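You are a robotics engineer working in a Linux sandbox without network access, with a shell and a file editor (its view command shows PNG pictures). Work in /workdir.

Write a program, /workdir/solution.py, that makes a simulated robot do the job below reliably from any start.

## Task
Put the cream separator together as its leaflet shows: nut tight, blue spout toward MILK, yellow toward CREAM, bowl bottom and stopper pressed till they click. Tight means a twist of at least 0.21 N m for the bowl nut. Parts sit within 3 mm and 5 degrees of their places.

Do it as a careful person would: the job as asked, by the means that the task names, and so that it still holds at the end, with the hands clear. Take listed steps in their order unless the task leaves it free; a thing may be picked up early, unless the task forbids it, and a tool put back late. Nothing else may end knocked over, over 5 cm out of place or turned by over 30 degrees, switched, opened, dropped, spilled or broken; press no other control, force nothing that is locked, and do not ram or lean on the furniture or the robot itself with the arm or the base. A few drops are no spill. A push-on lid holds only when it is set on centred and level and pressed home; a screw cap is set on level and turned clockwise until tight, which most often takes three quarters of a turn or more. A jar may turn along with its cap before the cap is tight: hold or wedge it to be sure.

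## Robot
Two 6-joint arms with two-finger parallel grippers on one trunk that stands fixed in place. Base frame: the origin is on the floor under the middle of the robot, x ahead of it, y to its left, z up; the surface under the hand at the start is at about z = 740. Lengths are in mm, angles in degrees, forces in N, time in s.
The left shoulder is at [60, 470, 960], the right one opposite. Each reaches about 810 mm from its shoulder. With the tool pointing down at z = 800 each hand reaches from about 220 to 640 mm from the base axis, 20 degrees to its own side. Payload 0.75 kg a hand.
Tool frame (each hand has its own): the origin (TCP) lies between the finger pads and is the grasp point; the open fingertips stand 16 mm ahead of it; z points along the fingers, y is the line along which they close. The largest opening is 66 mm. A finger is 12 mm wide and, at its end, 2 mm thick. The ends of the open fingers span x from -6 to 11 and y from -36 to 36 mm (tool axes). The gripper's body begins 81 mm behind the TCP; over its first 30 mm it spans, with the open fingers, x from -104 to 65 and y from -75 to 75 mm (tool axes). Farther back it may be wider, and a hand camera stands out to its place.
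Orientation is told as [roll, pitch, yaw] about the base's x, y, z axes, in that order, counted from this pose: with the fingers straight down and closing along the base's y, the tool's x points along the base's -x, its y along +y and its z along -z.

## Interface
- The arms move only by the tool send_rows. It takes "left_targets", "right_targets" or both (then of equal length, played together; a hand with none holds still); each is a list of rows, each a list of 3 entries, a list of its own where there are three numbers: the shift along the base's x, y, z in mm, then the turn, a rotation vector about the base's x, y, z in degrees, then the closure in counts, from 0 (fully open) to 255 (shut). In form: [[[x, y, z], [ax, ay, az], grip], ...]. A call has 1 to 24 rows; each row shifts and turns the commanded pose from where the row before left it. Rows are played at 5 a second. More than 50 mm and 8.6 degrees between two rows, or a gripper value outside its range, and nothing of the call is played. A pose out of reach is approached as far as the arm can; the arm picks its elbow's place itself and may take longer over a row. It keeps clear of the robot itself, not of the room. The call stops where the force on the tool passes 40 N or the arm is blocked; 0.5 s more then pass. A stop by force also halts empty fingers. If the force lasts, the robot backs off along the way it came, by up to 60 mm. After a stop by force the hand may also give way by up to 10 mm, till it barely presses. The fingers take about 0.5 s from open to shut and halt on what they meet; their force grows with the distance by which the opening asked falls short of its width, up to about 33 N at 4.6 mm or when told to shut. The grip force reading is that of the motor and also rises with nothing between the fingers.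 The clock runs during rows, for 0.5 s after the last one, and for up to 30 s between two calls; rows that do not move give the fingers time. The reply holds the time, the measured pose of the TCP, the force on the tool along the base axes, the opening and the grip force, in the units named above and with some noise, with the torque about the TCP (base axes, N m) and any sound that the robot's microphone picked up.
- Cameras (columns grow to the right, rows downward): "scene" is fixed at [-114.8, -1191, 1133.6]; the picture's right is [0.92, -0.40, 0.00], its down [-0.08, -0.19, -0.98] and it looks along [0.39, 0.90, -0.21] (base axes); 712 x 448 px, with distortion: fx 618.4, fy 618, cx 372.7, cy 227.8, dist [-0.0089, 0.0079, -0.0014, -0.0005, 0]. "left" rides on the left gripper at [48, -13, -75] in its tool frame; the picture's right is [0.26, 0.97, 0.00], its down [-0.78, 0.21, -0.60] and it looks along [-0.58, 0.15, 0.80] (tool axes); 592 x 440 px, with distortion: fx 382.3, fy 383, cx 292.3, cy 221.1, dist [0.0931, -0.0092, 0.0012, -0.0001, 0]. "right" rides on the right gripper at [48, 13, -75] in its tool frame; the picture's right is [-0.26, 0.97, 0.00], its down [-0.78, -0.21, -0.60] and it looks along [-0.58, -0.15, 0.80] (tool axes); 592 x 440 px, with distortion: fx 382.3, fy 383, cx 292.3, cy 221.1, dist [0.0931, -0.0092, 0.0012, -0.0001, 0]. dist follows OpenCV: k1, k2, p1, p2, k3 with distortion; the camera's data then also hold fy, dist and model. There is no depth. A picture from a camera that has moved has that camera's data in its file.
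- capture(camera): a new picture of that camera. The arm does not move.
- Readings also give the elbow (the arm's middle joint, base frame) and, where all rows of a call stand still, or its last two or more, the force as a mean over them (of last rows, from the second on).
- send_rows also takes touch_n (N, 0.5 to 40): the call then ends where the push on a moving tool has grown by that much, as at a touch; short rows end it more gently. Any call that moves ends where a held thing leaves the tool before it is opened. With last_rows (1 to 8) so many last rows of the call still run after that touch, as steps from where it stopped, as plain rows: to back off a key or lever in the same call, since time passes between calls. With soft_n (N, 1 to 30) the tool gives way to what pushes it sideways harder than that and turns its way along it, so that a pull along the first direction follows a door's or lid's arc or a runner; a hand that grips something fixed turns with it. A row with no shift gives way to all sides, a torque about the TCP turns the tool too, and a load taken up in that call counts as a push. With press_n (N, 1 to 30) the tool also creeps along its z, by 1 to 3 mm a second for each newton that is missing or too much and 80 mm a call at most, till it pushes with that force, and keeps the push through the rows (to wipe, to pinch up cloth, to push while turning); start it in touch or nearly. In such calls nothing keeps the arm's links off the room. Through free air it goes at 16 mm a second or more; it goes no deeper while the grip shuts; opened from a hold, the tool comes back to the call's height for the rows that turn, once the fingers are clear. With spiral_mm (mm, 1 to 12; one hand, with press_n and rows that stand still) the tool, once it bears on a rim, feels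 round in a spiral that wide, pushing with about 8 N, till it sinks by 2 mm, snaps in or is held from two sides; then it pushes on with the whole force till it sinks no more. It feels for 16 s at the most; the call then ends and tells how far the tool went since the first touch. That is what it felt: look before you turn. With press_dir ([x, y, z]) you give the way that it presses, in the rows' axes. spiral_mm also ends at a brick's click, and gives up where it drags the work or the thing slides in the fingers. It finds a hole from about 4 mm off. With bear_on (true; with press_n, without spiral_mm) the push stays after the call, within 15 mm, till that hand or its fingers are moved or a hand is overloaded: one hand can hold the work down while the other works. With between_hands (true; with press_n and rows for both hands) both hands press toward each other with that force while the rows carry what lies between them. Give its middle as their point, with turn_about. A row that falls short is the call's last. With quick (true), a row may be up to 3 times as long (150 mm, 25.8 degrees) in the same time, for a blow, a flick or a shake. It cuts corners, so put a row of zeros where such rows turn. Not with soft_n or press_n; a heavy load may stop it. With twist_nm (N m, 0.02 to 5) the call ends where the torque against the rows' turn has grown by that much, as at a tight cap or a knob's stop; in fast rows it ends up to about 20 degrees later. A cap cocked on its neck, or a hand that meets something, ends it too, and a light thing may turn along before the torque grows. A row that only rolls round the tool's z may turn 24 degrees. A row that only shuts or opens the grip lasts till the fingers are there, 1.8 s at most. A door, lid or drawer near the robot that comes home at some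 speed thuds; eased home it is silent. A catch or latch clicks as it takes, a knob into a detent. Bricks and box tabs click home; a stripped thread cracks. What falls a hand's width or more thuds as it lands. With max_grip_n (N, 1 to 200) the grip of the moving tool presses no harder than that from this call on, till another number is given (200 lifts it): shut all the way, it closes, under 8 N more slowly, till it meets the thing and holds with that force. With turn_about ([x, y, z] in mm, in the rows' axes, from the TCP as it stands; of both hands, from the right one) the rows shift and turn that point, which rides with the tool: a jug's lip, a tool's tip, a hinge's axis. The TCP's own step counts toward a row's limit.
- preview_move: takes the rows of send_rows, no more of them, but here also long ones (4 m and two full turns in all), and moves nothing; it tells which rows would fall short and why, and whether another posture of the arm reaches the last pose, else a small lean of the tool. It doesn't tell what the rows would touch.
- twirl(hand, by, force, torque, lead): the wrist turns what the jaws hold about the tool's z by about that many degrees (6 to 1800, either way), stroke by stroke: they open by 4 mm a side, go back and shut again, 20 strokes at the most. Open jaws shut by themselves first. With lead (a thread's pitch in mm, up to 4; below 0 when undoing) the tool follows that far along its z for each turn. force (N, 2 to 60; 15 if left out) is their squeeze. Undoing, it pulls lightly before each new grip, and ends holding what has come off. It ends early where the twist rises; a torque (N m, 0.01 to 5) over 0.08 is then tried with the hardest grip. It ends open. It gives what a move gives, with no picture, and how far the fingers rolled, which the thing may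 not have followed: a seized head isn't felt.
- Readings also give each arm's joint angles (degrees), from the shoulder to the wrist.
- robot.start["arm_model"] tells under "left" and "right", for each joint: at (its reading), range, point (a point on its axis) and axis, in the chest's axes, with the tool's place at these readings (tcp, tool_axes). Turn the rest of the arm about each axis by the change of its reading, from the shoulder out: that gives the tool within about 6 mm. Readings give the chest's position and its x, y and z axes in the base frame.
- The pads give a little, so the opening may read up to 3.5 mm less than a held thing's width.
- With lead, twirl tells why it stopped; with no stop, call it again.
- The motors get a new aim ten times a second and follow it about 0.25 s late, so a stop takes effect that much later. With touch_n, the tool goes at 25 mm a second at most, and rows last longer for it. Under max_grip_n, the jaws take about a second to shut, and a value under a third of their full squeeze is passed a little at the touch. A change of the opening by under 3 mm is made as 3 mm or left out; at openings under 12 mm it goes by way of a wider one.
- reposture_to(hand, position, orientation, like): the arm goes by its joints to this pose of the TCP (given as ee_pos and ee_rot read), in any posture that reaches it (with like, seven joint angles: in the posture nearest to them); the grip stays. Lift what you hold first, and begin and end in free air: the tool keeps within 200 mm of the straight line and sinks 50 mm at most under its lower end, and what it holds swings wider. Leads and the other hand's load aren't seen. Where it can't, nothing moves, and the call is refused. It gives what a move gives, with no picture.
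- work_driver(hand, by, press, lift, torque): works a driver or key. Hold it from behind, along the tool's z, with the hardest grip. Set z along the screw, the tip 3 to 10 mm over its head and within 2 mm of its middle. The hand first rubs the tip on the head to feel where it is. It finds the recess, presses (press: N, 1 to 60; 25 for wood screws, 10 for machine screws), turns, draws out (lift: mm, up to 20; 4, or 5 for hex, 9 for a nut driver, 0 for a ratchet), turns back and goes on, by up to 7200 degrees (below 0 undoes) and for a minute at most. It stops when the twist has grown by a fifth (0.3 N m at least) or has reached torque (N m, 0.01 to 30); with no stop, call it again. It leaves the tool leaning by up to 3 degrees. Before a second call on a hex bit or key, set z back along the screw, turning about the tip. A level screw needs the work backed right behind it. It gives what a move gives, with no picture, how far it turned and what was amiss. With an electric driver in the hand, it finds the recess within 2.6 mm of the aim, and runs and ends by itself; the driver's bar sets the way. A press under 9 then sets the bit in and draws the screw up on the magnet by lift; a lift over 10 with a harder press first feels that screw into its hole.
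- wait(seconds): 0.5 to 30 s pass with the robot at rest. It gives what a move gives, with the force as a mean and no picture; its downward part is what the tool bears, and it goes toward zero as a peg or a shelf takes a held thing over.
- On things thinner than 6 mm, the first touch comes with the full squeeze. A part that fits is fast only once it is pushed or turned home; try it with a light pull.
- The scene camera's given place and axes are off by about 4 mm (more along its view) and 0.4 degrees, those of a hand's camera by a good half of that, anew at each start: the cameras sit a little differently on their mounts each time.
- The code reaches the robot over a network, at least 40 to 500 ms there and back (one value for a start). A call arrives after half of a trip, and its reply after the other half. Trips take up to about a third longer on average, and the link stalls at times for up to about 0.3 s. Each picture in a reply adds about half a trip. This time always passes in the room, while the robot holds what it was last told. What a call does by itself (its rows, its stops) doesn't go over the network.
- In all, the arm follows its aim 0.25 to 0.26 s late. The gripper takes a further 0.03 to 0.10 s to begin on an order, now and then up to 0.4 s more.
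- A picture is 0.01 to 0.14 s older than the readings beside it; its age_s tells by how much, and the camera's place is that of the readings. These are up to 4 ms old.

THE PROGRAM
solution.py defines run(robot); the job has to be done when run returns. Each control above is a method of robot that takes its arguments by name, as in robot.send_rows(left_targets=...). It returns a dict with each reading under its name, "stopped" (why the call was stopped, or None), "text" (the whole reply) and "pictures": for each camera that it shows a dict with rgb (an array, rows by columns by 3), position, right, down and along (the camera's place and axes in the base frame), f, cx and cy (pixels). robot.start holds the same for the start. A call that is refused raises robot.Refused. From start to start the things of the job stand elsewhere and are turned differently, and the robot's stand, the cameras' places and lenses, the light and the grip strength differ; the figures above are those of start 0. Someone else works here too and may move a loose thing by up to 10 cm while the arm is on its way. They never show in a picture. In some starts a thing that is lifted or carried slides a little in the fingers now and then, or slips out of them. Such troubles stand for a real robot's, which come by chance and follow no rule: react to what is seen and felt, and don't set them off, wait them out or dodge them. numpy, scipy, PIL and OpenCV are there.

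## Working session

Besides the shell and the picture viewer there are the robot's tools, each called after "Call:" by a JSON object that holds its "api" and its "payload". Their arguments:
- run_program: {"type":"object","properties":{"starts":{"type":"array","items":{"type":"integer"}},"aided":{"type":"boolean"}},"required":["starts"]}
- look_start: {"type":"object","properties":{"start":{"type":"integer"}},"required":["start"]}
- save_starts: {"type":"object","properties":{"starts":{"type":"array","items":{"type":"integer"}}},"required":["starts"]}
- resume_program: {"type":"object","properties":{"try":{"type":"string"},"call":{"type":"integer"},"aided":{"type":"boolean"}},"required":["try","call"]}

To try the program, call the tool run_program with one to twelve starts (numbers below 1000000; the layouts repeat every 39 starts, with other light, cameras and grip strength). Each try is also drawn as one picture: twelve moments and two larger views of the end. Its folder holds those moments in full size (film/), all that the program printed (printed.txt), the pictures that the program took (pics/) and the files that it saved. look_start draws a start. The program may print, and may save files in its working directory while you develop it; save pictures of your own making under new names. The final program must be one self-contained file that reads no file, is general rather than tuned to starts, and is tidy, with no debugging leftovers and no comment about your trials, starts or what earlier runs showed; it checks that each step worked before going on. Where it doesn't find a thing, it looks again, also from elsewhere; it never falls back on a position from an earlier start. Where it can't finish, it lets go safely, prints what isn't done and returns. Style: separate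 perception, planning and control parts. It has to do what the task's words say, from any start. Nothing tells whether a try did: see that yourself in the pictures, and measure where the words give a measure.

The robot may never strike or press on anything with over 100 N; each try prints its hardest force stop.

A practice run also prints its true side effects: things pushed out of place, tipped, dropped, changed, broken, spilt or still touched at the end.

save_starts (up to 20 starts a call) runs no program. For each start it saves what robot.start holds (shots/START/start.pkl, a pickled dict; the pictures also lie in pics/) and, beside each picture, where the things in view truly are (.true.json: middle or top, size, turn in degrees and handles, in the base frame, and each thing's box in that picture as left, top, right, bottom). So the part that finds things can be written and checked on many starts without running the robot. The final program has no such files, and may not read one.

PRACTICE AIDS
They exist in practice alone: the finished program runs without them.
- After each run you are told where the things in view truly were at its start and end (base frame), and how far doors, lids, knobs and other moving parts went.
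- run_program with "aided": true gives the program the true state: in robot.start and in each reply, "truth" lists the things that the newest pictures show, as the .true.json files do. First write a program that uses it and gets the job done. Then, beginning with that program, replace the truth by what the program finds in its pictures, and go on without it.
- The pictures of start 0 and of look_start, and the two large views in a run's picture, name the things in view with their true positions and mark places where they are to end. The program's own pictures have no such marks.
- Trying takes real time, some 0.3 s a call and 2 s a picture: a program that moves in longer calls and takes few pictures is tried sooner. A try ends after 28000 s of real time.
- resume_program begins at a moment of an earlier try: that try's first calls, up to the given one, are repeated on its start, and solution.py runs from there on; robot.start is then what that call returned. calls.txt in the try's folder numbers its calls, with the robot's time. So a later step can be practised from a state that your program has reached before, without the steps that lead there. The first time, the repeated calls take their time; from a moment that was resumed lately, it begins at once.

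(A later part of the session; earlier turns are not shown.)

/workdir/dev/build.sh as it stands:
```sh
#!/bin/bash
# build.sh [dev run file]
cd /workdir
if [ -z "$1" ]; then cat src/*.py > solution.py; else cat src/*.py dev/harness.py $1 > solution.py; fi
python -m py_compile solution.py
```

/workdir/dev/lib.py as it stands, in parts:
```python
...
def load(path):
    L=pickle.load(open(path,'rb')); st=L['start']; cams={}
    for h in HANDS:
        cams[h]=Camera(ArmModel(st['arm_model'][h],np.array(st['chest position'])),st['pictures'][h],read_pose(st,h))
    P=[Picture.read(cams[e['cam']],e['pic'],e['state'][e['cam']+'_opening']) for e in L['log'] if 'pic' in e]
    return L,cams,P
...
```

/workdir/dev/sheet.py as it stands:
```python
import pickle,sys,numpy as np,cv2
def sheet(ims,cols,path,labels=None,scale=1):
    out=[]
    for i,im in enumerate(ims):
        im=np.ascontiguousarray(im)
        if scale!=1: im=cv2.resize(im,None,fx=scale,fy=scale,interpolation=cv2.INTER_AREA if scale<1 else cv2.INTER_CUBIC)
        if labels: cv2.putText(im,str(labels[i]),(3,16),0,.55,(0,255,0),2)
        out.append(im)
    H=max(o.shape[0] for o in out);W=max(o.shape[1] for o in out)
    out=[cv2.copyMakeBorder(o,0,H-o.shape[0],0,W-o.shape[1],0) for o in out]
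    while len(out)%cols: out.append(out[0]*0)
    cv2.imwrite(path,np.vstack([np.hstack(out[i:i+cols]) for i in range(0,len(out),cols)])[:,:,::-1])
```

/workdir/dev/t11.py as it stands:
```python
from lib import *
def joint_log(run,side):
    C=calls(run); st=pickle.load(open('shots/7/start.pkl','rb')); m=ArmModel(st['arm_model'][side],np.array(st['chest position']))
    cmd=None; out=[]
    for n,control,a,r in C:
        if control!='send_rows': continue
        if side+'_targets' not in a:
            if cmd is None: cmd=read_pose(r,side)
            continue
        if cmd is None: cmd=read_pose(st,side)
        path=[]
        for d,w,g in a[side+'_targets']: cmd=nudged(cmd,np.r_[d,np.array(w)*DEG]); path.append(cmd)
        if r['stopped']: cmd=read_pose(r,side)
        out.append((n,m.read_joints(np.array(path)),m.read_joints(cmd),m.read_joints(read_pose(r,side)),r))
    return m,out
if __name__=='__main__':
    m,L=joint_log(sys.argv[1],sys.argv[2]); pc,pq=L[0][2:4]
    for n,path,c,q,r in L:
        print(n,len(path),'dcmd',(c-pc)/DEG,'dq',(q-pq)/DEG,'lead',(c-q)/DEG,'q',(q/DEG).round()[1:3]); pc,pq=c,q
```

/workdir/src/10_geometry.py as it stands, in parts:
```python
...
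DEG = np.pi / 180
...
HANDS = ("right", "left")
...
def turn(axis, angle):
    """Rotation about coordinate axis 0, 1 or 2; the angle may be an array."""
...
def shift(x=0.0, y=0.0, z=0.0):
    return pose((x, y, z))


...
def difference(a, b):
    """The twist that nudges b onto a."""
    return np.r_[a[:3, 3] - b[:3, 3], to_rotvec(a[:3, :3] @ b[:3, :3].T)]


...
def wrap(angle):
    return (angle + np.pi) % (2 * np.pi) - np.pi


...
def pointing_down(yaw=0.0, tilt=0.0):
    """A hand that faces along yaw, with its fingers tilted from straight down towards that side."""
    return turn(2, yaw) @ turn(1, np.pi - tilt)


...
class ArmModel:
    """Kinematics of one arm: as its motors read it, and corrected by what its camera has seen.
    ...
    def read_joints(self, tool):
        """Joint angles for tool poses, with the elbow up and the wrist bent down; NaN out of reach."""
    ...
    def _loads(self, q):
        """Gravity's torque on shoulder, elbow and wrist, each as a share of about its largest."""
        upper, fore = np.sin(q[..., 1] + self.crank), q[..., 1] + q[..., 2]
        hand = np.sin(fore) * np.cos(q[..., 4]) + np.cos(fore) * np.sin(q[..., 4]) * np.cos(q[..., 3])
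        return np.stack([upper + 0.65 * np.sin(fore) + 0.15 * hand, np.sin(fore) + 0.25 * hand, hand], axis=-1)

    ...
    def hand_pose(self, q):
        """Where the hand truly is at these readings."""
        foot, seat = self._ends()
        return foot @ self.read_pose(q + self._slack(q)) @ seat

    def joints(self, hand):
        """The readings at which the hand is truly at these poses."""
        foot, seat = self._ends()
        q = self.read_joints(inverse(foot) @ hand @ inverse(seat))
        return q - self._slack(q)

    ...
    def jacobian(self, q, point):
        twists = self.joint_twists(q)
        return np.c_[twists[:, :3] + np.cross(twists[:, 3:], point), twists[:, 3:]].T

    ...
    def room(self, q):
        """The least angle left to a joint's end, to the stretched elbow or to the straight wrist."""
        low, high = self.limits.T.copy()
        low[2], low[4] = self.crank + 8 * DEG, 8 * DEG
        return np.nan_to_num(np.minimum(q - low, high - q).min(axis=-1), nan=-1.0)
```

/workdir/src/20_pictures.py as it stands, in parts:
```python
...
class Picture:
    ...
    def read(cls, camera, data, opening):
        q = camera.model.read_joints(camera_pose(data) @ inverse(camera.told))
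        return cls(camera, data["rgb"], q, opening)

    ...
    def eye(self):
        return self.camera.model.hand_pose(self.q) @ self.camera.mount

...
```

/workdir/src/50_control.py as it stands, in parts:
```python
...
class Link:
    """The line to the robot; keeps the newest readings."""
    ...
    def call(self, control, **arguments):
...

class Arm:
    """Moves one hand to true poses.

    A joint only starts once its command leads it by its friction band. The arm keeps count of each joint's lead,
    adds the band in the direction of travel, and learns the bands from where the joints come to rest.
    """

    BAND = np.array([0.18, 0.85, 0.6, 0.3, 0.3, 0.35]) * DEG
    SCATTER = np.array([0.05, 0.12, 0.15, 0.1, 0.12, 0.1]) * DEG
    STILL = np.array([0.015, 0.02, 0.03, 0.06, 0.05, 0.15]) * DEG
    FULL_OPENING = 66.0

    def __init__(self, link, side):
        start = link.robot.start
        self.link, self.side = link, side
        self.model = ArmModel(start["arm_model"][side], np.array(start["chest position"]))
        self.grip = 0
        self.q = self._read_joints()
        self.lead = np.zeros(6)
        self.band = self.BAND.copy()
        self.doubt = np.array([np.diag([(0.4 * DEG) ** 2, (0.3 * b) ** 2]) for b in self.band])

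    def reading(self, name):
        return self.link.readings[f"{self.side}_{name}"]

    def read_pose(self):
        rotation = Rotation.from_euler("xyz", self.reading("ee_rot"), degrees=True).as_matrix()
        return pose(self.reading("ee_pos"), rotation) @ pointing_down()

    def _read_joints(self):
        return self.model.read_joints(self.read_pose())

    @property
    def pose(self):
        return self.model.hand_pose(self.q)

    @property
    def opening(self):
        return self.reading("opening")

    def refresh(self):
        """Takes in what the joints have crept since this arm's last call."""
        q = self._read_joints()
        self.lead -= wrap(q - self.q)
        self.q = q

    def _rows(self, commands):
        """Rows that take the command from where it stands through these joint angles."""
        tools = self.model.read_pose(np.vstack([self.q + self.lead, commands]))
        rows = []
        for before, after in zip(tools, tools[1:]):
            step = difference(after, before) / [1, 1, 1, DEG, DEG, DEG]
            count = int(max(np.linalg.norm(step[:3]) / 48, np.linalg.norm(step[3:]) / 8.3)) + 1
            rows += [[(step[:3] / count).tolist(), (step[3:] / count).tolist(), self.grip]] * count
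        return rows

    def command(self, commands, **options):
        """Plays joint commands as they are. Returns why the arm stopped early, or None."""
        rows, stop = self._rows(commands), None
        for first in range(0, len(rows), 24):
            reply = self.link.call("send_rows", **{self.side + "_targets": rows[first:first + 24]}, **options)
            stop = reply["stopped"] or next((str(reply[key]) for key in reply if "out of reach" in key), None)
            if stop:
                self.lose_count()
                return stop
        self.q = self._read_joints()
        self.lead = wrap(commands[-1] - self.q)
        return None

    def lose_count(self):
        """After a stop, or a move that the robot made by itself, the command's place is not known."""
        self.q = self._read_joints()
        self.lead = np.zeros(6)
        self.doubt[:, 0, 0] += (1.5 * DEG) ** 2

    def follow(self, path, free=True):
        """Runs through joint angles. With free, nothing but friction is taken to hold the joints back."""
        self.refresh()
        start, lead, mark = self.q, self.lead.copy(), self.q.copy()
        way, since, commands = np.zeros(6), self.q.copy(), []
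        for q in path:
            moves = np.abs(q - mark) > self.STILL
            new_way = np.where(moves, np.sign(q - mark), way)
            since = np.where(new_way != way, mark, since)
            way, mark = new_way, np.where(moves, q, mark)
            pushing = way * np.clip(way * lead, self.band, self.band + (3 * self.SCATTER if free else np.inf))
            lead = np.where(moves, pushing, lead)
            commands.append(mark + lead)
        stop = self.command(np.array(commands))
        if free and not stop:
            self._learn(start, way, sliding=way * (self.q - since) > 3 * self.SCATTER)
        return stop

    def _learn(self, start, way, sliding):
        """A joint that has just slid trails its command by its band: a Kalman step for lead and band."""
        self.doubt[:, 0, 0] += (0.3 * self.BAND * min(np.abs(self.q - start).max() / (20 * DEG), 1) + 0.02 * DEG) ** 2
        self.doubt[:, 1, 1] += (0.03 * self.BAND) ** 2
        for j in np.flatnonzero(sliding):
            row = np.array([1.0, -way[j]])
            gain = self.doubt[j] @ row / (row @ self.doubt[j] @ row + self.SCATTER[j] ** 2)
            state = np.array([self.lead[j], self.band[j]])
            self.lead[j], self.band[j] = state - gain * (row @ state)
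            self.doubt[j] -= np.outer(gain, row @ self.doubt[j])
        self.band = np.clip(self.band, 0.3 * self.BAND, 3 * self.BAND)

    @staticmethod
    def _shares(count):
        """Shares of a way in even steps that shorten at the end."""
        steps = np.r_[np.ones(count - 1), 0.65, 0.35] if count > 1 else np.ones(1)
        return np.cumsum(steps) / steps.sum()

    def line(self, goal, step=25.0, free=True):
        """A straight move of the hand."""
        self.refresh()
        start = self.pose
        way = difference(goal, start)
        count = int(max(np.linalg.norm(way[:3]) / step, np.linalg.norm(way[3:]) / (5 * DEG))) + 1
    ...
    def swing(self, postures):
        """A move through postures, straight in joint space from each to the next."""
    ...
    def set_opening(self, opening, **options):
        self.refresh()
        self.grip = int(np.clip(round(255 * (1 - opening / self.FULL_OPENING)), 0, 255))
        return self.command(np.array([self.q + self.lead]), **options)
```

```bash
cd /workdir; export OMP_NUM_THREADS=1; cat > dev/t13.py <<'E'
from lib import *
from scipy.optimize import least_squares
st=pickle.load(open('shots/7/start.pkl','rb'))
np.set_printoptions(formatter={'float':lambda x:f'{x:5.2f}'})
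for d in sorted(glob.glob('runs/011*')):
    LL=pickle.load(open(d+'/log.pkl','rb'))
    for side in HANDS:
        m=ArmModel(st['arm_model'][side],np.array(st['chest position']))
        L=[l for l in LL if l[0]==side]
        C=np.array([l[2] for l in L]); Q=m.read_joints(np.array([l[3] for l in L])); tags=[l[1] for l in L]
        c0=m.read_joints(C); dc=np.diff(c0,axis=0,prepend=c0[:1])/DEG; dq=np.diff(Q,axis=0,prepend=Q[:1])/DEG
        small=np.array([t in('s4','j0.6') for t in tags])
        ok=small[:,None]&(np.abs(dc)>.2)&(dq*np.sign(dc)>.1); ok[0]=True
        way=np.sign(dc); ld=m._loads(Q)
        def res(x,full=False):
            c=m.read_joints(shift(*x[:3])@C); sag=np.zeros(Q.shape); sag[:,[1,2,4]]=ld*x[3:6]
            r=(c-Q)/DEG+sag-way*x[6:12]
            return r if full else np.r_[r[ok],r[0]*5]
        s=least_squares(res,np.zeros(12)); r=res(s.x,True)
        print(d[-7:],side,'off',s.x[:3],'sag',s.x[3:6],'band',s.x[6:],'rms',np.array([r[ok[:,j],j].std() for j in range(6)]),'mean',np.array([r[ok[:,j],j].mean() for j in range(6)]))
        for t in ('far','s14','j3'):
            k=np.array([x==t for x in tags])[:,None]&(np.abs(dc)>1.5)
            print('     ',t,np.array([(r*way)[k[:,j],j].mean() if k[:,j].any() else np.nan for j in range(6)]),np.array([(r*way)[k[:,j],j].std() if k[:,j].any() else np.nan for j in range(6)]))
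        print('      band vs load',[np.polyfit(np.abs(ld[ok[:,j],k][1:]),((r*way)[ok[:,j],j]+s.x[6+j])[1:],1) for k,j in enumerate((1,2,4))], 'force',np.array([l[5] for l in L[1:]]).std(0))
E
python dev/t13.py
```

```text
start12 right off [ 1.01 -1.78  5.63] sag [ 0.83  0.37  0.09] band [ 0.11  0.67  0.43  0.14  0.29  0.07] rms [ 0.13  0.21  0.19  0.21  0.17  0.25] mean [-0.21 -0.02 -0.07 -0.20  0.01  0.24]
      far [ 0.14 -0.08 -0.05 -0.12 -0.01 -0.21] [ 0.27  0.25  0.26  0.30  0.17  0.24]
      s14 [  nan  0.08  0.07 -0.02  0.03 -0.06] [  nan  0.21  0.23  0.02  0.15  0.01]
      j3 [-0.05   nan   nan  0.13  0.01  0.12] [ 0.29   nan   nan  0.25  0.24  0.29]
      band vs load [array([ 0.55,  0.15]), array([ 0.81, -0.36]), array([ 0.06,  0.27])] force [ 2.17  1.44  1.14]
start12 left off [-0.03  1.87  8.05] sag [ 0.82  0.27  0.15] band [ 0.17  0.54  0.47  0.16  0.25  0.15] rms [ 0.17  0.19  0.25  0.16  0.20  0.27] mean [ 0.19 -0.07 -0.02  0.22 -0.09 -0.19]
      far [ 0.19 -0.03  0.04  0.13 -0.11  0.18] [ 0.26  0.26  0.27  0.33  0.19  0.36]
      s14 [  nan  0.09  0.03  0.06  0.02 -0.00] [  nan  0.22  0.24  0.54  0.20  0.67]
      j3 [ 0.02   nan   nan  0.07  0.09 -0.05] [ 0.27   nan   nan  0.33  0.23  0.33]
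      band vs load [array([ 0.37,  0.26]), array([-0.09,  0.56]), array([-0.12,  0.28])] force [ 1.79  1.14  1.17]
start25 right off [ 0.84 -1.73  5.65] sag [ 0.58  0.49  0.14] band [ 0.10  0.60  0.50  0.18  0.23  0.06] rms [ 0.11  0.23  0.22  0.22  0.20  0.25] mean [-0.20  0.03 -0.11 -0.17 -0.02  0.18]
      far [ 0.01 -0.07  0.24 -0.05  0.19  0.03] [ 0.24  0.35  0.36  0.25  0.25  0.24]
      s14 [  nan  0.02  0.04  0.02  0.08  0.06] [  nan  0.25  0.21  0.24  0.26  0.34]
      j3 [-0.02   nan   nan  0.05  0.19  0.05] [ 0.23   nan   nan  0.38  0.24  0.40]
      band vs load [array([ 0.65,  0.04]), array([-0.18,  0.67]), array([ 0.01,  0.22])] force [ 2.43  1.41  1.19]
start25 left off [ 1.01  0.36  6.97] sag [ 0.63  0.58 -0.22] band [ 0.06  0.76  0.43  0.20  0.24  0.10] rms [ 0.11  0.20  0.24  0.17  0.19  0.21] mean [ 0.05 -0.02 -0.13  0.26  0.06 -0.40]
      far [-0.07 -0.05  0.19  0.13  0.17  0.21] [ 0.13  0.32  0.42  0.32  0.31  0.54]
      s14 [  nan  0.04  0.05   nan  0.02  0.21] [  nan  0.20  0.33   nan  0.22  0.22]
      j3 [-0.03   nan   nan  0.02  0.10  0.10] [ 0.16   nan   nan  0.34  0.22  0.54]
      band vs load [array([ 0.41,  0.31]), array([ 1.18, -0.73]), array([ 0.09,  0.22])] force [ 2.53  1.40  1.10]
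start33 right off [ 0.20  0.10  5.26] sag [ 0.64  0.41  0.38] band [ 0.08  0.53  0.47  0.27  0.20  0.11] rms [ 0.15  0.17  0.15  0.17  0.20  0.31] mean [-0.08 -0.01 -0.03  0.10  0.03  0.10]
      far [ 0.08 -0.01  0.12 -0.04 -0.06  0.18] [ 0.17  0.05  0.12  0.32  0.22  0.44]
      s14 [  nan  0.06  0.04  0.13  0.04  0.23] [  nan  0.19  0.16  0.29  0.22  0.50]
      j3 [-0.07   nan   nan  0.04 -0.04 -0.08] [ 0.17   nan   nan  0.21  0.17  0.26]
      band vs load [array([ 0.42,  0.23]), array([-0.15,  0.62]), array([ 0.04,  0.19])] force [ 2.04  0.91  1.07]
start33 left off [ 0.98  2.89  9.89] sag [ 0.72  0.44  0.88] band [ 0.14  0.67  0.41  0.19  0.18  0.13] rms [ 0.13  0.28  0.41  0.26  0.30  0.31] mean [ 0.06  0.06 -0.10  0.56 -0.00 -0.57]
      far [-0.10 -0.17 -0.20 -0.01 -0.23 -0.09] [ 0.17  0.40  0.61  0.70  0.45  0.77]
      s14 [  nan  0.04  0.10   nan  0.12   nan] [  nan  0.31  0.54   nan  0.35   nan]
      j3 [-0.02   nan   nan -0.01  0.02  0.05] [ 0.17   nan   nan  0.65  0.31  0.78]
      band vs load [array([ 0.56,  0.17]), array([ 0.38,  0.04]), array([ 0.30,  0.12])] force [ 2.16  1.28  0.97]
_start7 right off [-0.10 -0.49  4.83] sag [ 0.72  0.38  0.25] band [ 0.13  0.59  0.49  0.19  0.26  0.16] rms [ 0.14  0.17  0.15  0.16  0.16  0.25] mean [-0.08 -0.03 -0.06  0.02  0.03  0.16]
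      far [-0.01  0.03  0.08 -0.04  0.09 -0.02] [ 0.15  0.11  0.18  0.16  0.17  0.29]
      s14 [  nan  0.02  0.07  0.05  0.02  0.08] [  nan  0.22  0.17  0.15  0.15  0.01]
      j3 [-0.07   nan   nan  0.09  0.08 -0.04] [ 0.19   nan   nan  0.19  0.10  0.41]
      band vs load [array([ 0.53,  0.16]), array([ 0.02,  0.48]), array([ 0.07,  0.25])] force [ 2.14  1.02  1.12]
_start7 left off [-1.06  1.37  8.17] sag [ 0.84  0.31 -0.21] band [ 0.10  0.67  0.43  0.15  0.26  0.09] rms [ 0.14  0.17  0.17  0.17  0.21  0.27] mean [ 0.03 -0.01 -0.16  0.26  0.06 -0.33]
      far [-0.11 -0.04 -0.06 -0.02 -0.06  0.06] [ 0.11  0.19  0.20  0.33  0.11  0.33]
      s14 [  nan  0.07  0.04   nan  0.09  0.05] [  nan  0.19  0.21   nan  0.20  0.43]
      j3 [-0.07   nan   nan  0.08  0.04 -0.01] [ 0.16   nan   nan  0.43  0.28  0.53]
      band vs load [array([ 0.52,  0.20]), array([-0.20,  0.64]), array([ 0.05,  0.25])] force [ 2.17  1.02  1.07]
```

```bash
cd /workdir; export OMP_NUM_THREADS=1; python - <<'E'
import re
s=open('src/50_control.py').read()
a=s.index('class Arm:'); 
new='''class Arm:
    """Moves one hand to true poses.

    A joint sags under the arm's weight, and it only starts once its command leads it by its friction band. The
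    arm keeps count of each joint's command, adds sag and band to it, and learns from where the joints come to rest.
    """

    SAG = np.array([0.73, 0.4, 0.2]) * DEG
    BAND = np.array([0.11, 0.2, 0.45, 0.18, 0.24, 0.12]) * DEG
    STICKING = np.array([0.2, 0.3, 0.25, 0.3, 0.3, 0.3]) * DEG
    STILL = np.array([0.025, 0.03, 0.04, 0.07, 0.06, 0.15]) * DEG
    FULL_OPENING = 66.0

    def __init__(self, link, side):
        start = link.robot.start
        self.link, self.side = link, side
        self.model = ArmModel(start["arm_model"][side], np.array(start["chest position"]))
        self.grip = 0
        self.q = self._read_joints()
        self.bias = np.zeros(6)
        self.trust = np.zeros(6)
        self.sent = self.q + self._rest(self.q)

    def reading(self, name):
        return self.link.readings[f"{self.side}_{name}"]

    def read_pose(self):
        rotation = Rotation.from_euler("xyz", self.reading("ee_rot"), degrees=True).as_matrix()
        return pose(self.reading("ee_pos"), rotation) @ pointing_down()

    def _read_joints(self):
        return self.model.read_joints(self.read_pose())

    @property
    def pose(self):
        return self.model.hand_pose(self.q)

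    @property
    def opening(self):
        return self.reading("opening")

    def refresh(self):
        self.q = self._read_joints()

    def _rest(self, q):
        """The command's lead that just holds the joints where they are."""
        lead = self.bias.copy()
        lead[self.model.SAGGING] -= self.SAG * self.model.loads(q)
        return lead

    def _band(self, q):
        return self.BAND + np.eye(6)[1] * 0.5 * DEG * abs(self.model.loads(q)[0])

    @property
    def slack(self):
        """The part of the command's lead that friction and contacts take up."""
        return wrap(self.sent - self.q - self._rest(self.q))

    def _rows(self, commands):
        """Rows that take the command from where it stands through these joint angles."""
        tools = self.model.read_pose(np.vstack([self.sent, commands]))
        rows = []
        for before, after in zip(tools, tools[1:]):
            step = difference(after, before) / [1, 1, 1, DEG, DEG, DEG]
            count = int(max(np.linalg.norm(step[:3]) / 48, np.linalg.norm(step[3:]) / 8.3)) + 1
            rows += [[(step[:3] / count).tolist(), (step[3:] / count).tolist(), self.grip]] * count
        return rows

    def command(self, commands, **options):
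        """Plays joint commands as they are. Returns why the arm stopped early, or None."""
        rows, stop = self._rows(commands), None
        for first in range(0, len(rows), 24):
            reply = self.link.call("send_rows", **{self.side + "_targets": rows[first:first + 24]}, **options)
            stop = reply["stopped"] or next((str(reply[key]) for key in reply if "out of reach" in key), None)
            if stop:
                self.lose_count()
                return stop
        self.refresh()
        self.sent = commands[-1]
        return None

    def lose_count(self):
        """After a stop, or a move that the robot made by itself, the command's place is not known."""
        self.refresh()
        self.bias, self.trust = np.zeros(6), np.zeros(6)
        self.sent = self.q + self._rest(self.q)

    def follow(self, path, free=True):
        """Runs through joint angles. With free, nothing but friction is taken to hold the joints back."""
        self.refresh()
        slack, mark = self.slack, self.q.copy()
        way, since, commands = np.zeros(6), self.q.copy(), []
        for q in path:
            moves = np.abs(q - mark) > self.STILL
            new_way = np.where(moves, np.sign(q - mark), way)
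            since = np.where(new_way != way, mark, since)
            way, mark = new_way, np.where(moves, q, mark)
            band, long = self._band(mark), np.clip(np.abs(mark - since) / (3 * DEG), 0, 1)
            pushing = way * np.clip(way * slack, band * (LOW + (1 - LOW) * long), band + HIGH * self.STICKING * (1 - long))
            slack = np.where(moves, pushing, slack)
            commands.append(mark + self._rest(mark) + slack)
        stop = self.command(np.array(commands))
        if free and not stop:
            sliding = way * (self.q - since) > 0.25 * DEG
            self.trust = np.where(sliding, np.minimum(self.trust + 1, MEM), self.trust)
            self.bias += sliding * (self.slack - way * self._band(self.q)) / np.maximum(self.trust, 1)
        return stop

'''
b=s.index('    @staticmethod\n    def _shares')
s=s[:a]+'LOW, HIGH, MEM = 0.8, 1.0, 3\n\n\n'+new+s[b:]
s=s.replace("np.array([self.q + self.lead])","np.array([self.sent])")
open('src/50_control.py','w').write(s)
s=open('src/10_geometry.py').read()
s=s.replace('_loads','loads')
open('src/10_geometry.py','w').write(s)
E
cat > dev/e7.py <<'E'

def run(robot):
    global LOW,HIGH,MEM
    link=Link(robot); log=[]; rng=np.random.default_rng(int(abs(robot.start['left_ee_pos'][0])*10))
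    for side in HANDS:
        a=Arm(link,side); m=a.model; sg=1 if side=='left' else -1
        for k in range(16):
            LOW,HIGH,MEM=var=[(.8,1,3),(1,0,2),(.6,1,3),(.8,.5,3)][k%4]
            while True:
                b=rng.uniform(-20,55)*DEG*-sg; r=rng.uniform(280,680); tilt=rng.uniform(-10,35)*DEG
                P=pose(m.shoulder*[1,1,0]+[r*np.cos(b),r*np.sin(b),rng.uniform(860,950)],pointing_down(b+rng.uniform(-30,30)*DEG,tilt))
                B=(lambda d: shift(z=d)@P) if k//4%2 else (lambda d: P@shift(z=-d))
                if m.room(m.joints(np.array([P,B(60)]))).min()>10*DEG and 280<P[0,3]<540: break
            a.swing([m.joints(B(60))]); row=[difference(a.pose,B(60))]; dq=[a.q-m.joints(B(60))]
            for d in (24,14,8,4,0,0,0,0):
                a.line(B(d)); row.append(difference(a.pose,B(d))); dq.append(a.q-m.joints(B(d)))
            log.append((var,b,np.array(row),np.array(dq),a.bias.copy()))
        a.swing([m.joints(pose(m.shoulder+[250,60*sg,10],pointing_down()))])
    pickle.dump(log,open('log.pkl','wb'))
E
dev/build.sh dev/e7.py
cat > dev/t14.py <<'E'
from lib import *
np.set_printoptions(formatter={'float':lambda x:f'{x:5.2f}'})
L=sum([pickle.load(open(d+'/log.pkl','rb')) for d in sorted(glob.glob(f'runs/{sys.argv[1]}*'))],[])
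for var in sorted({l[0] for l in L}):
    E=np.array([l[2][:,:3]@turn(2,l[1])[:3,:3] for l in L if l[0]==var]); D=np.array([l[3] for l in L if l[0]==var])/DEG
    print(var,len(E))
    for k in range(E.shape[1]): print('  ',k,'rms',np.sqrt((E[:,k]**2).mean(0)),'max',np.abs(E[:,k]).max(0),'meanz %.2f'%E[:,k,2].mean(),'q',np.sqrt((D[:,k]**2).mean(0)))
print(np.array([l[4] for l in L[:32]])/DEG)
E
```

```text
(no output)
```

Call:
{"api": "run_program", "payload": {"starts": [12,25,33]}}

```text
start 12: the program ran to its end; ended at 377 s after 290 calls; force stops 0; side effects: none; picture: runs/012_start12/film.png
truly, at the start (base frame, mm): rubber ring middle [296.0, 105.0, 751.0], turned -119.0 degrees; steel disc middle [649.0, 123.0, 751.0], turned 7.0 degrees; steel disc middle [437.0, 145.0, 751.0], turned -15.0 degrees; steel disc middle [305.0, 239.0, 751.0], turned 97.0 degrees; brass top disc middle [563.0, 195.0, 751.0], turned -91.0 degrees; bowl hood middle [509.0, -71.0, 772.0], turned 48.0 degrees; blue milk spout middle [260.0, -300.0, 772.0], turned 88.0 degrees; yellow cream spout middle [417.0, -304.0, 766.0], turned -85.0 degrees; float chamber middle [272.0, -495.0, 759.0], turned -99.0 degrees; orange float middle [553.0, -351.0, 752.0], turned -150.0 degrees; milk can middle [512.0, -518.0, 779.0], turned 86.0 degrees; bowl bottom middle [352.0, -46.0, 786.0], turned -136.0 degrees; bowl nut middle [664.0, 236.0, 747.0], turned 90.0 degrees; can stopper middle [555.0, -237.0, 750.0], turned -49.0 degrees; ring rest middle [296.0, 105.0, 744.0], turned -119.0 degrees; stopper holder middle [260.0, -150.0, 751.0], turned -90.0 degrees
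truly, at the end (base frame, mm): rubber ring middle [296.0, 105.0, 751.0], turned -119.0 degrees; steel disc middle [649.0, 123.0, 751.0], turned 7.0 degrees; steel disc middle [437.0, 145.0, 751.0], turned -15.0 degrees; steel disc middle [305.0, 239.0, 751.0], turned 97.0 degrees; brass top disc middle [563.0, 195.0, 751.0], turned -91.0 degrees; bowl hood middle [509.0, -71.0, 772.0], turned 48.0 degrees; blue milk spout middle [260.0, -300.0, 772.0], turned 88.0 degrees; yellow cream spout middle [417.0, -304.0, 766.0], turned -85.0 degrees; float chamber middle [272.0, -495.0, 759.0], turned -99.0 degrees; orange float middle [553.0, -351.0, 752.0], turned -150.0 degrees; milk can middle [512.0, -518.0, 779.0], turned 86.0 degrees; bowl bottom middle [421.0, -36.0, 786.0], turned -137.0 degrees; bowl nut middle [664.0, 236.0, 747.0], turned 90.0 degrees; can stopper middle [555.0, -237.0, 750.0], turned -49.0 degrees

start 25: the program ran to its end; ended at 391 s after 290 calls; force stops 0; side effects: none; picture: runs/012_start25/film.png
truly, at the start (base frame, mm): rubber ring middle [338.0, 104.0, 751.0], turned -73.0 degrees; steel disc middle [445.0, -24.0, 751.0], turned 20.0 degrees; steel disc middle [500.0, 117.0, 751.0], turned -95.0 degrees; steel disc middle [476.0, 225.0, 751.0], turned 131.0 degrees; brass top disc middle [653.0, 148.0, 751.0], turned -22.0 degrees; bowl hood middle [573.0, 3.0, 772.0], turned -67.0 degrees; blue milk spout middle [342.0, -316.0, 772.0], turned 90.0 degrees; yellow cream spout middle [506.0, -317.0, 766.0], turned -106.0 degrees; float chamber middle [390.0, -513.0, 759.0], turned 147.0 degrees; orange float middle [609.0, -167.0, 752.0], turned 120.0 degrees; milk can middle [718.0, -465.0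, 779.0], turned -20.0 degrees; bowl bottom middle [303.0, -21.0, 786.0], turned -89.0 degrees; bowl nut middle [626.0, -94.0, 747.0], turned 111.0 degrees; can stopper middle [537.0, -133.0, 754.0], turned 97.0 degrees; ring rest middle [338.0, 104.0, 744.0], turned -73.0 degrees; stopper holder middle [310.0, -150.0, 751.0], turned -90.0 degrees
truly, at the end (base frame, mm): rubber ring middle [338.0, 104.0, 751.0], turned -73.0 degrees; steel disc middle [445.0, -24.0, 751.0], turned 20.0 degrees; steel disc middle [500.0, 117.0, 751.0], turned -95.0 degrees; steel disc middle [476.0, 225.0, 751.0], turned 131.0 degrees; brass top disc middle [653.0, 148.0, 751.0], turned -22.0 degrees; bowl hood middle [573.0, 3.0, 772.0], turned -67.0 degrees; blue milk spout middle [342.0, -316.0, 772.0], turned 90.0 degrees; yellow cream spout middle [506.0, -317.0, 766.0], turned -106.0 degrees; float chamber middle [390.0, -513.0, 759.0], turned 147.0 degrees; milk can middle [718.0, -465.0, 779.0], turned -20.0 degrees; bowl bottom middle [303.0, -21.0, 786.0], turned -89.0 degrees; can stopper middle [537.0, -133.0, 754.0], turned 97.0 degrees

start 33: the program ran to its end; ended at 302 s after 290 calls; force stops 0; side effects: none; picture: runs/012_start33/film.png
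truly, at the start (base frame, mm): rubber ring middle [309.0, 94.0, 751.0], turned -95.0 degrees; steel disc middle [522.0, 90.0, 751.0], turned 129.0 degrees; steel disc middle [398.0, 217.0, 751.0], turned 6.0 degrees; steel disc middle [258.0, 233.0, 751.0], turned -165.0 degrees; brass top disc middle [601.0, 227.0, 751.0], turned -154.0 degrees; bowl hood middle [561.0, -193.0, 772.0], turned 97.0 degrees; blue milk spout middle [268.0, -356.0, 772.0], turned 89.0 degrees; yellow cream spout middle [408.0, -364.0, 766.0], turned -86.0 degrees; float chamber middle [390.0, -537.0, 759.0], turned -152.0 degrees; orange float middle [554.0, -306.0, 752.0], turned -15.0 degrees; milk can middle [586.0, -471.0, 779.0], turned -96.0 degrees; bowl bottom middle [359.0, -41.0, 786.0], turned -63.0 degrees; bowl nut middle [467.0, -84.0, 747.0], turned -136.0 degrees; can stopper middle [242.0, -226.0, 750.0], turned -56.0 degrees; ring rest middle [309.0, 94.0, 744.0], turned -95.0 degrees; stopper holder middle [260.0, -150.0, 751.0], turned -90.0 degrees
truly, at the end (base frame, mm): rubber ring middle [309.0, 94.0, 751.0], turned -95.0 degrees; steel disc middle [522.0, 90.0, 751.0], turned 129.0 degrees; steel disc middle [398.0, 217.0, 751.0], turned 6.0 degrees; steel disc middle [258.0, 233.0, 751.0], turned -165.0 degrees; brass top disc middle [601.0, 227.0, 751.0], turned -154.0 degrees; blue milk spout middle [268.0, -356.0, 772.0], turned 89.0 degrees; yellow cream spout middle [408.0, -364.0, 766.0], turned -86.0 degrees; float chamber middle [390.0, -537.0, 759.0], turned -152.0 degrees; milk can middle [586.0, -471.0, 779.0], turned -96.0 degrees; bowl bottom middle [359.0, -41.0, 786.0], turned -63.0 degrees; bowl nut middle [467.0, -84.0, 747.0], turned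 -136.0 degrees; can stopper middle [242.0, -226.0, 750.0], turned -56.0 degrees; stopper holder middle [260.0, -150.0, 751.0], turned -90.0 degrees
```

```bash
cd /workdir; export OMP_NUM_THREADS=1; python dev/t14.py 012
```

```text
(0.6, 1, 3) 24
   0 rms [ 1.29  1.32  1.56] max [ 3.16  3.11  5.12] meanz 0.78 q [ 0.18  0.25  0.31  0.22  0.22  0.26]
   1 rms [ 0.76  0.70  1.11] max [ 1.73  1.55  2.93] meanz 0.27 q [ 0.10  0.19  0.23  0.19  0.26  0.30]
   2 rms [ 0.64  0.58  0.77] max [ 1.29  1.57  2.41] meanz -0.25 q [ 0.10  0.14  0.17  0.17  0.24  0.27]
   3 rms [ 0.42  0.55  0.65] max [ 0.92  1.31  1.62] meanz 0.05 q [ 0.10  0.11  0.20  0.20  0.24  0.25]
   4 rms [ 0.51  0.65  1.00] max [ 1.43  1.55  3.31] meanz 0.17 q [ 0.12  0.14  0.20  0.30  0.27  0.40]
   5 rms [ 0.43  0.74  0.98] max [ 1.00  2.00  2.90] meanz -0.19 q [ 0.11  0.15  0.22  0.22  0.33  0.26]
   6 rms [ 0.71  0.64  1.41] max [ 1.65  1.54  4.14] meanz -0.97 q [ 0.11  0.13  0.18  0.27  0.25  0.26]
   7 rms [ 0.72  0.64  0.75] max [ 1.53  1.53  1.27] meanz -0.26 q [ 0.11  0.12  0.16  0.31  0.23  0.39]
   8 rms [ 0.74  0.55  1.02] max [ 1.63  1.53  2.43] meanz 0.17 q [ 0.06  0.13  0.11  0.20  0.22  0.23]
(0.8, 0.5, 3) 24
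   0 rms [ 1.25  0.90  1.26] max [ 3.52  1.98  3.46] meanz 0.32 q [ 0.17  0.19  0.31  0.26  0.21  0.33]
   1 rms [ 0.58  0.70  0.87] max [ 1.42  1.53  1.94] meanz 0.03 q [ 0.09  0.17  0.26  0.17  0.28  0.25]
   2 rms [ 0.55  0.53  0.74] max [ 1.10  1.29  1.63] meanz 0.23 q [ 0.08  0.15  0.19  0.13  0.21  0.17]
   3 rms [ 0.53  0.61  0.67] max [ 1.27  1.34  1.93] meanz -0.05 q [ 0.10  0.16  0.22  0.21  0.24  0.24]
   4 rms [ 0.40  0.58  0.66] max [ 1.13  1.26  1.59] meanz -0.27 q [ 0.10  0.14  0.17  0.18  0.23  0.23]
   5 rms [ 0.52  0.63  0.75] max [ 1.53  1.72  2.05] meanz 0.03 q [ 0.13  0.13  0.15  0.22  0.18  0.38]
   6 rms [ 0.77  0.77  0.85] max [ 2.37  2.13  1.69] meanz -0.48 q [ 0.08  0.12  0.18  0.17  0.18  0.26]
   7 rms [ 0.73  0.60  0.75] max [ 2.10  1.66  1.55] meanz -0.33 q [ 0.08  0.11  0.16  0.19  0.21  0.30]
   8 rms [ 0.76  0.64  0.95] max [ 2.00  1.58  3.39] meanz 0.01 q [ 0.08  0.10  0.18  0.18  0.17  0.23]
(0.8, 1, 3) 24
   0 rms [ 0.80  0.69  1.58] max [ 1.67  1.82  3.77] meanz -0.33 q [ 0.13  0.20  0.27  0.16  0.25  0.24]
   1 rms [ 0.46  0.92  0.98] max [ 0.93  2.32  2.26] meanz -0.18 q [ 0.14  0.17  0.23  0.20  0.25  0.22]
   2 rms [ 0.57  0.55  0.75] max [ 1.32  1.20  1.61] meanz -0.00 q [ 0.10  0.15  0.23  0.15  0.23  0.20]
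   3 rms [ 0.52  0.50  1.00] max [ 1.42  1.46  2.42] meanz -0.31 q [ 0.09  0.18  0.19  0.18  0.25  0.29]
   4 rms [ 0.63  0.74  0.86] max [ 1.47  2.02  3.38] meanz -0.00 q [ 0.10  0.11  0.15  0.19  0.20  0.24]
   5 rms [ 0.67  0.71  0.75] max [ 1.28  1.47  1.50] meanz -0.01 q [ 0.11  0.11  0.19  0.20  0.22  0.32]
   6 rms [ 0.70  0.76  1.36] max [ 1.82  2.06  3.00] meanz -1.04 q [ 0.12  0.14  0.18  0.25  0.25  0.32]
   7 rms [ 0.86  0.69  0.79] max [ 2.78  1.44  1.86] meanz -0.07 q [ 0.11  0.11  0.16  0.25  0.18  0.32]
   8 rms [ 0.94  0.64  1.14] max [ 2.31  1.14  2.70] meanz 0.69 q [ 0.08  0.13  0.17  0.22  0.23  0.31]
(1, 0, 2) 24
   0 rms [ 1.09  1.02  1.20] max [ 3.13  2.46  2.46] meanz 0.77 q [ 0.17  0.19  0.30  0.29  0.24  0.32]
   1 rms [ 0.66  0.71  0.74] max [ 1.78  1.55  1.77] meanz -0.02 q [ 0.15  0.14  0.17  0.21  0.21  0.34]
   2 rms [ 0.61  0.58  0.99] max [ 1.64  1.32  4.21] meanz 0.27 q [ 0.13  0.15  0.22  0.25  0.24  0.33]
   3 rms [ 0.40  0.57  0.75] max [ 1.09  1.17  2.09] meanz -0.01 q [ 0.13  0.15  0.16  0.29  0.19  0.36]
   4 rms [ 0.47  0.68  0.72] max [ 0.87  2.49  1.93] meanz -0.02 q [ 0.10  0.13  0.17  0.23  0.22  0.24]
   5 rms [ 0.59  0.82  0.87] max [ 1.53  2.69  2.30] meanz 0.07 q [ 0.10  0.09  0.17  0.27  0.21  0.34]
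   6 rms [ 0.63  0.70  0.82] max [ 2.02  2.18  1.50] meanz 0.40 q [ 0.08  0.11  0.15  0.25  0.21  0.28]
   7 rms [ 0.68  0.62  0.99] max [ 2.25  1.45  2.36] meanz 0.07 q [ 0.07  0.14  0.21  0.27  0.21  0.36]
   8 rms [ 0.72  0.63  0.68] max [ 2.41  1.49  1.56] meanz 0.03 q [ 0.11  0.13  0.16  0.28  0.21  0.45]
[[-0.01 -0.29 -0.09  0.20  0.07 -0.09]
 [ 0.01 -0.18 -0.18 -0.15  0.02 -0.10]
 [ 0.02 -0.32 -0.04 -0.12 -0.02 -0.00]
 [-0.01 -0.29 -0.05 -0.14 -0.08 -0.03]
 [-0.01 -0.11 -0.26  0.01  0.23 -0.40]
 [ 0.07 -0.13 -0.24  0.06  0.22 -0.02]
 [-0.01 -0.30 -0.01 -0.03 -0.04 -0.02]
 [-0.01 -0.16 -0.09 -0.01  0.09 -0.03]
 [ 0.02 -0.18 -0.16 -0.02 -0.03 -0.20]
 [ 0.03 -0.25 -0.19  0.08  0.24  0.02]
 [-0.05 -0.06 -0.20  0.07  0.14 -0.01]
 [-0.02 -0.08 -0.18  0.10  0.03 -0.05]
 [-0.07  0.03 -0.26  0.13  0.02 -0.11]
 [ 0.01 -0.11 -0.27 -0.20 -0.03 -0.01]
 [ 0.11 -0.10 -0.11 -0.01  0.08  0.08]
 [ 0.12 -0.33 -0.04 -0.05 -0.03  0.12]
 [ 0.24 -0.24 -0.00 -0.28 -0.15  0.36]
 [ 0.22 -0.42  0.22 -0.36 -0.02  0.27]
 [ 0.18 -0.15 -0.14 -0.34  0.08  0.33]
 [ 0.06 -0.17 -0.11 -0.37  0.07  0.27]
 [ 0.07 -0.30 -0.01 -0.45 -0.11  0.35]
 [ 0.14 -0.19 -0.14 -0.30 -0.07  0.40]
 [ 0.14 -0.39 -0.07 -0.27 -0.07  0.37]
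 [ 0.23 -0.25 -0.02 -0.36 -0.19  0.31]
 [ 0.07 -0.34  0.12 -0.10 -0.30  0.31]
 [ 0.10 -0.28  0.12 -0.38 -0.06  0.12]
 [ 0.12 -0.39  0.18 -0.33 -0.22  0.11]
 [ 0.03 -0.31 -0.10 -0.26 -0.06  0.07]
 [ 0.03 -0.39  0.13 -0.19 -0.15  0.07]
 [ 0.04 -0.39 -0.08 -0.60 -0.01  0.48]
 [ 0.07 -0.27 -0.05 -0.22  0.09  0.30]
 [ 0.05 -0.15 -0.22 -0.48  0.17  0.25]]
```

```bash
cd /workdir; export OMP_NUM_THREADS=1; python - <<'E'
s=open('src/50_control.py').read()
s=s.replace('LOW, HIGH, MEM = 0.8, 1.0, 3\n\n\n','')
s=s.replace("band * (LOW + (1 - LOW) * long), band + HIGH * self.STICKING * (1 - long))","band * (0.8 + 0.2 * long), band + self.STICKING * (1 - long))")
s=s.replace("np.minimum(self.trust + 1, MEM)","np.minimum(self.trust + 1, 3)")
s=s.replace("STICKING = np.array([0.2, 0.3, 0.25, 0.3, 0.3, 0.3]) * DEG","STICKING = np.array([0.1, 0.15, 0.13, 0.15, 0.15, 0.15]) * DEG")
open('src/50_control.py','w').write(s)
E
cat > dev/t12.py <<'E'
from t11 import *
m,L=joint_log('008','right')
np.set_printoptions(formatter={'float':lambda x:f'{x:6.2f}'})
for n,path,c,q,r in L[-24:]:
    J=m.jacobian(q,m.read_pose(q)[:3,3]); W=np.r_[np.array(r['right_ft_force'])/1000,r['right_wrist_torque']]
    print(n,'lead',(c-q)/DEG,'tau',-J.T@W,'F',r['right_ft_force'],r['right_wrist_torque'],r['stopped'],r.get('heard'))
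print(q/DEG)
for n,path,c,q,r in L:
    if r['stopped']: print(r['text'])
E
python dev/t12.py
```

```text
34 lead [ -0.02  -0.72  -0.99  -0.76   0.45   0.08] tau [ -0.07  -0.11   1.14  -0.05   0.95  -0.04] F [2.0, 4.7, -1.7] [-0.08, 0.03, -0.04] None None
35 lead [ -0.00  -0.65  -1.13  -0.64   0.52   0.15] tau [ -0.12   0.38   1.04  -0.11   0.70  -0.06] F [1.2, 3.3, -0.4] [0.01, 0.02, -0.06] None None
36 lead [  0.21  -1.80  -1.40  -0.81   0.38   0.63] tau [  0.09  -2.65  -1.30   0.08   0.17  -0.00] F [0.1, -0.2, -5.3] [0.1, -0.09, 0.0] None None
38 lead [  0.06  -1.80  -0.27  -0.55  -0.22   0.12] tau [  0.28  -0.77   0.90   0.10   1.13  -0.04] F [4.6, 4.0, -2.1] [-0.09, 0.06, -0.04] None None
40 lead [  0.13  -1.67  -0.32  -0.71  -0.23   0.18] tau [  0.10  -1.22   0.78   0.05   1.21  -0.01] F [4.7, 4.5, -3.1] [-0.1, 0.07, -0.01] None None
41 lead [  0.47   0.06  -0.14  -0.96  -0.37   0.35] tau [  0.75  -1.01  -0.45   0.24   0.06  -0.02] F [1.4, -0.6, -1.9] [-0.03, 0.08, -0.02] None None
42 lead [  0.04   0.11  -0.23  -0.85  -0.27   0.55] tau [ -0.02  -1.27  -0.77  -0.06  -0.12  -0.05] F [-0.2, 0.0, -2.2] [-0.07, 0.1, -0.05] None None
43 lead [  0.10   0.28  -0.40  -0.53  -0.06   0.72] tau [ -0.09  -0.26   0.17  -0.01   0.22  -0.02] F [0.9, 1.2, -0.6] [-0.09, 0.03, -0.02] None None
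44 lead [  0.52   0.24  -1.15  -0.53  -0.18   0.56] tau [  0.18  -2.17  -1.91   0.08  -0.68  -0.00] F [-1.8, -2.3, -3.4] [-0.11, 0.09, 0.0] None None
45 lead [  0.54   0.37  -0.33  -0.54  -0.02   0.59] tau [  0.21   4.87   2.76   0.21  -0.08   0.00] F [1.0, 0.4, 9.6] [-0.22, 0.03, 0.01] None None
46 lead [  0.56   0.60  -1.16  -0.54   0.13   0.58] tau [  0.25   1.21  -0.60   0.28  -1.08   0.03] F [-3.4, -4.2, 3.3] [-0.1, -0.14, 0.04] None None
47 lead [  0.56   0.81  -0.92  -0.54  -0.32   0.59] tau [  0.56   1.52  -0.70   0.34  -1.42  -0.03] F [-3.6, -5.1, 4.4] [-0.21, 0.0, -0.02] None None
48 lead [  0.56   0.97  -0.64  -0.54  -0.76   0.59] tau [  0.71   3.74   0.45   0.37  -1.57   0.00] F [-3.3, -5.3, 8.9] [-0.26, 0.11, 0.01] None None
49 lead [  0.57   1.20  -0.48  -0.55  -1.05   0.60] tau [  0.77   5.56   0.30   0.39  -2.56   0.01] F [-6.6, -8.8, 13.3] [-0.24, 0.11, 0.02] None None
50 lead [  0.56   1.32  -0.23  -0.58  -1.12   0.51] tau [  0.11   6.56   1.57   0.15  -1.97  -0.02] F [-5.3, -5.6, 14.7] [-0.3, 0.12, -0.01] None None
51 lead [  0.56   1.55  -0.14  -0.59  -1.25   0.52] tau [  0.54   9.01   2.38   0.24  -2.42  -0.04] F [-6.3, -7.7, 19.8] [-0.25, 0.14, -0.04] None None
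52 lead [  0.57   1.78  -0.02  -0.60  -1.48   0.53] tau [  0.70   8.70   2.17   0.38  -2.43  -0.02] F [-6.2, -8.1, 19.2] [-0.28, 0.08, -0.01] None None
53 lead [  0.64   2.11  -0.35  -0.61  -1.48   0.31] tau [  0.71  11.45   3.02   0.47  -3.16  -0.07] F [-7.7, -9.5, 25.5] [-0.56, 0.18, -0.06] None snap
54 lead [  0.61   2.32  -0.15  -0.51  -1.90   0.25] tau [  0.57  12.16   2.47   0.46  -3.99  -0.04] F [-10.6, -12.1, 27.7] [-0.6, 0.19, -0.03] None None
55 lead [  0.62   2.54   0.05  -0.51  -2.32   0.26] tau [  0.24  13.89   2.86   0.36  -4.53  -0.08] F [-12.6, -13.1, 31.6] [-0.69, 0.21, -0.06] None None
56 lead [  0.00   0.00   0.00   0.00   0.00   0.00] tau [ -0.51   1.83   0.57  -0.12  -0.30  -0.00] F [-2.1, -0.7, 3.7] [0.03, -0.14, 0.0] stopped in row 1 (right hand): the force on the tool passed its limit at 42 N (the readings are from after the stop); the commanded pose is now the measured one None
58 lead [ -0.03  -1.06  -0.42   0.01   0.08  -0.04] tau [  0.13  -5.60  -3.65   0.16  -0.30   0.01] F [-2.1, -2.5, -10.7] [0.11, -0.26, 0.01] None None
59 lead [ -0.02  -1.04  -0.46   0.12  -0.09  -0.06] tau [  0.22  -0.24  -0.63   0.10  -0.36   0.03] F [-1.3, -2.0, -0.2] [0.07, -0.07, 0.03] None None
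60 lead [  0.13  -1.80   0.41   0.03  -0.16  -0.15] tau [ -0.02  -1.25  -0.65   0.05   0.12   0.02] F [0.0, 0.0, -2.6] [0.04, -0.1, 0.02] None None
[ 45.15  37.96  60.30   0.13  84.56  -3.56]
time_s: 95.3
left_ee_pos: [309.1, 538.4, 995.9]
left_ee_rot: [0.4, -2.1, 10.9]
left_ft_force: [0.0, 0.3, -0.4]
left_wrist_torque: [-0.01, -0.03, -0.02]
left_opening: 66.1
left_grasp_force: 0.1
left_joint angles: [-15.1, -19.0, 0.0, 122.0, -0.3, 74.9, -4.2]
left_elbow: [20.0, 459.1, 1263.0]
right_ee_pos: [425.1, -103.8, 859.7]
right_ee_rot: [0.3, 2.3, 48.7]
right_ft_force: [-2.1, -0.7, 3.7]
right_wrist_torque: [0.03, -0.14, 0.0]
right_opening: 19.4
right_grasp_force: 28.8
right_joint angles: [45.0, 40.3, 0.0, 67.4, 0.2, 74.7, -3.7]
right_elbow: [229.0, -301.0, 1150.0]
right joints allow a turn about the tool's z of: [170.0, -170.0]
chest position: [0.0, -0.0, 960.0]
chest axes: [[1.0, 0.0001, 0.0001], [-0.0001, 1.0, 0.0], [-0.0001, 0.0, 1.0]]
stops so far: 1, the hardest at 42 N
stopped in row 1 (right hand): the force on the tool passed its limit at 42 N (the readings are from after the stop); the commanded pose is now the measured one
```

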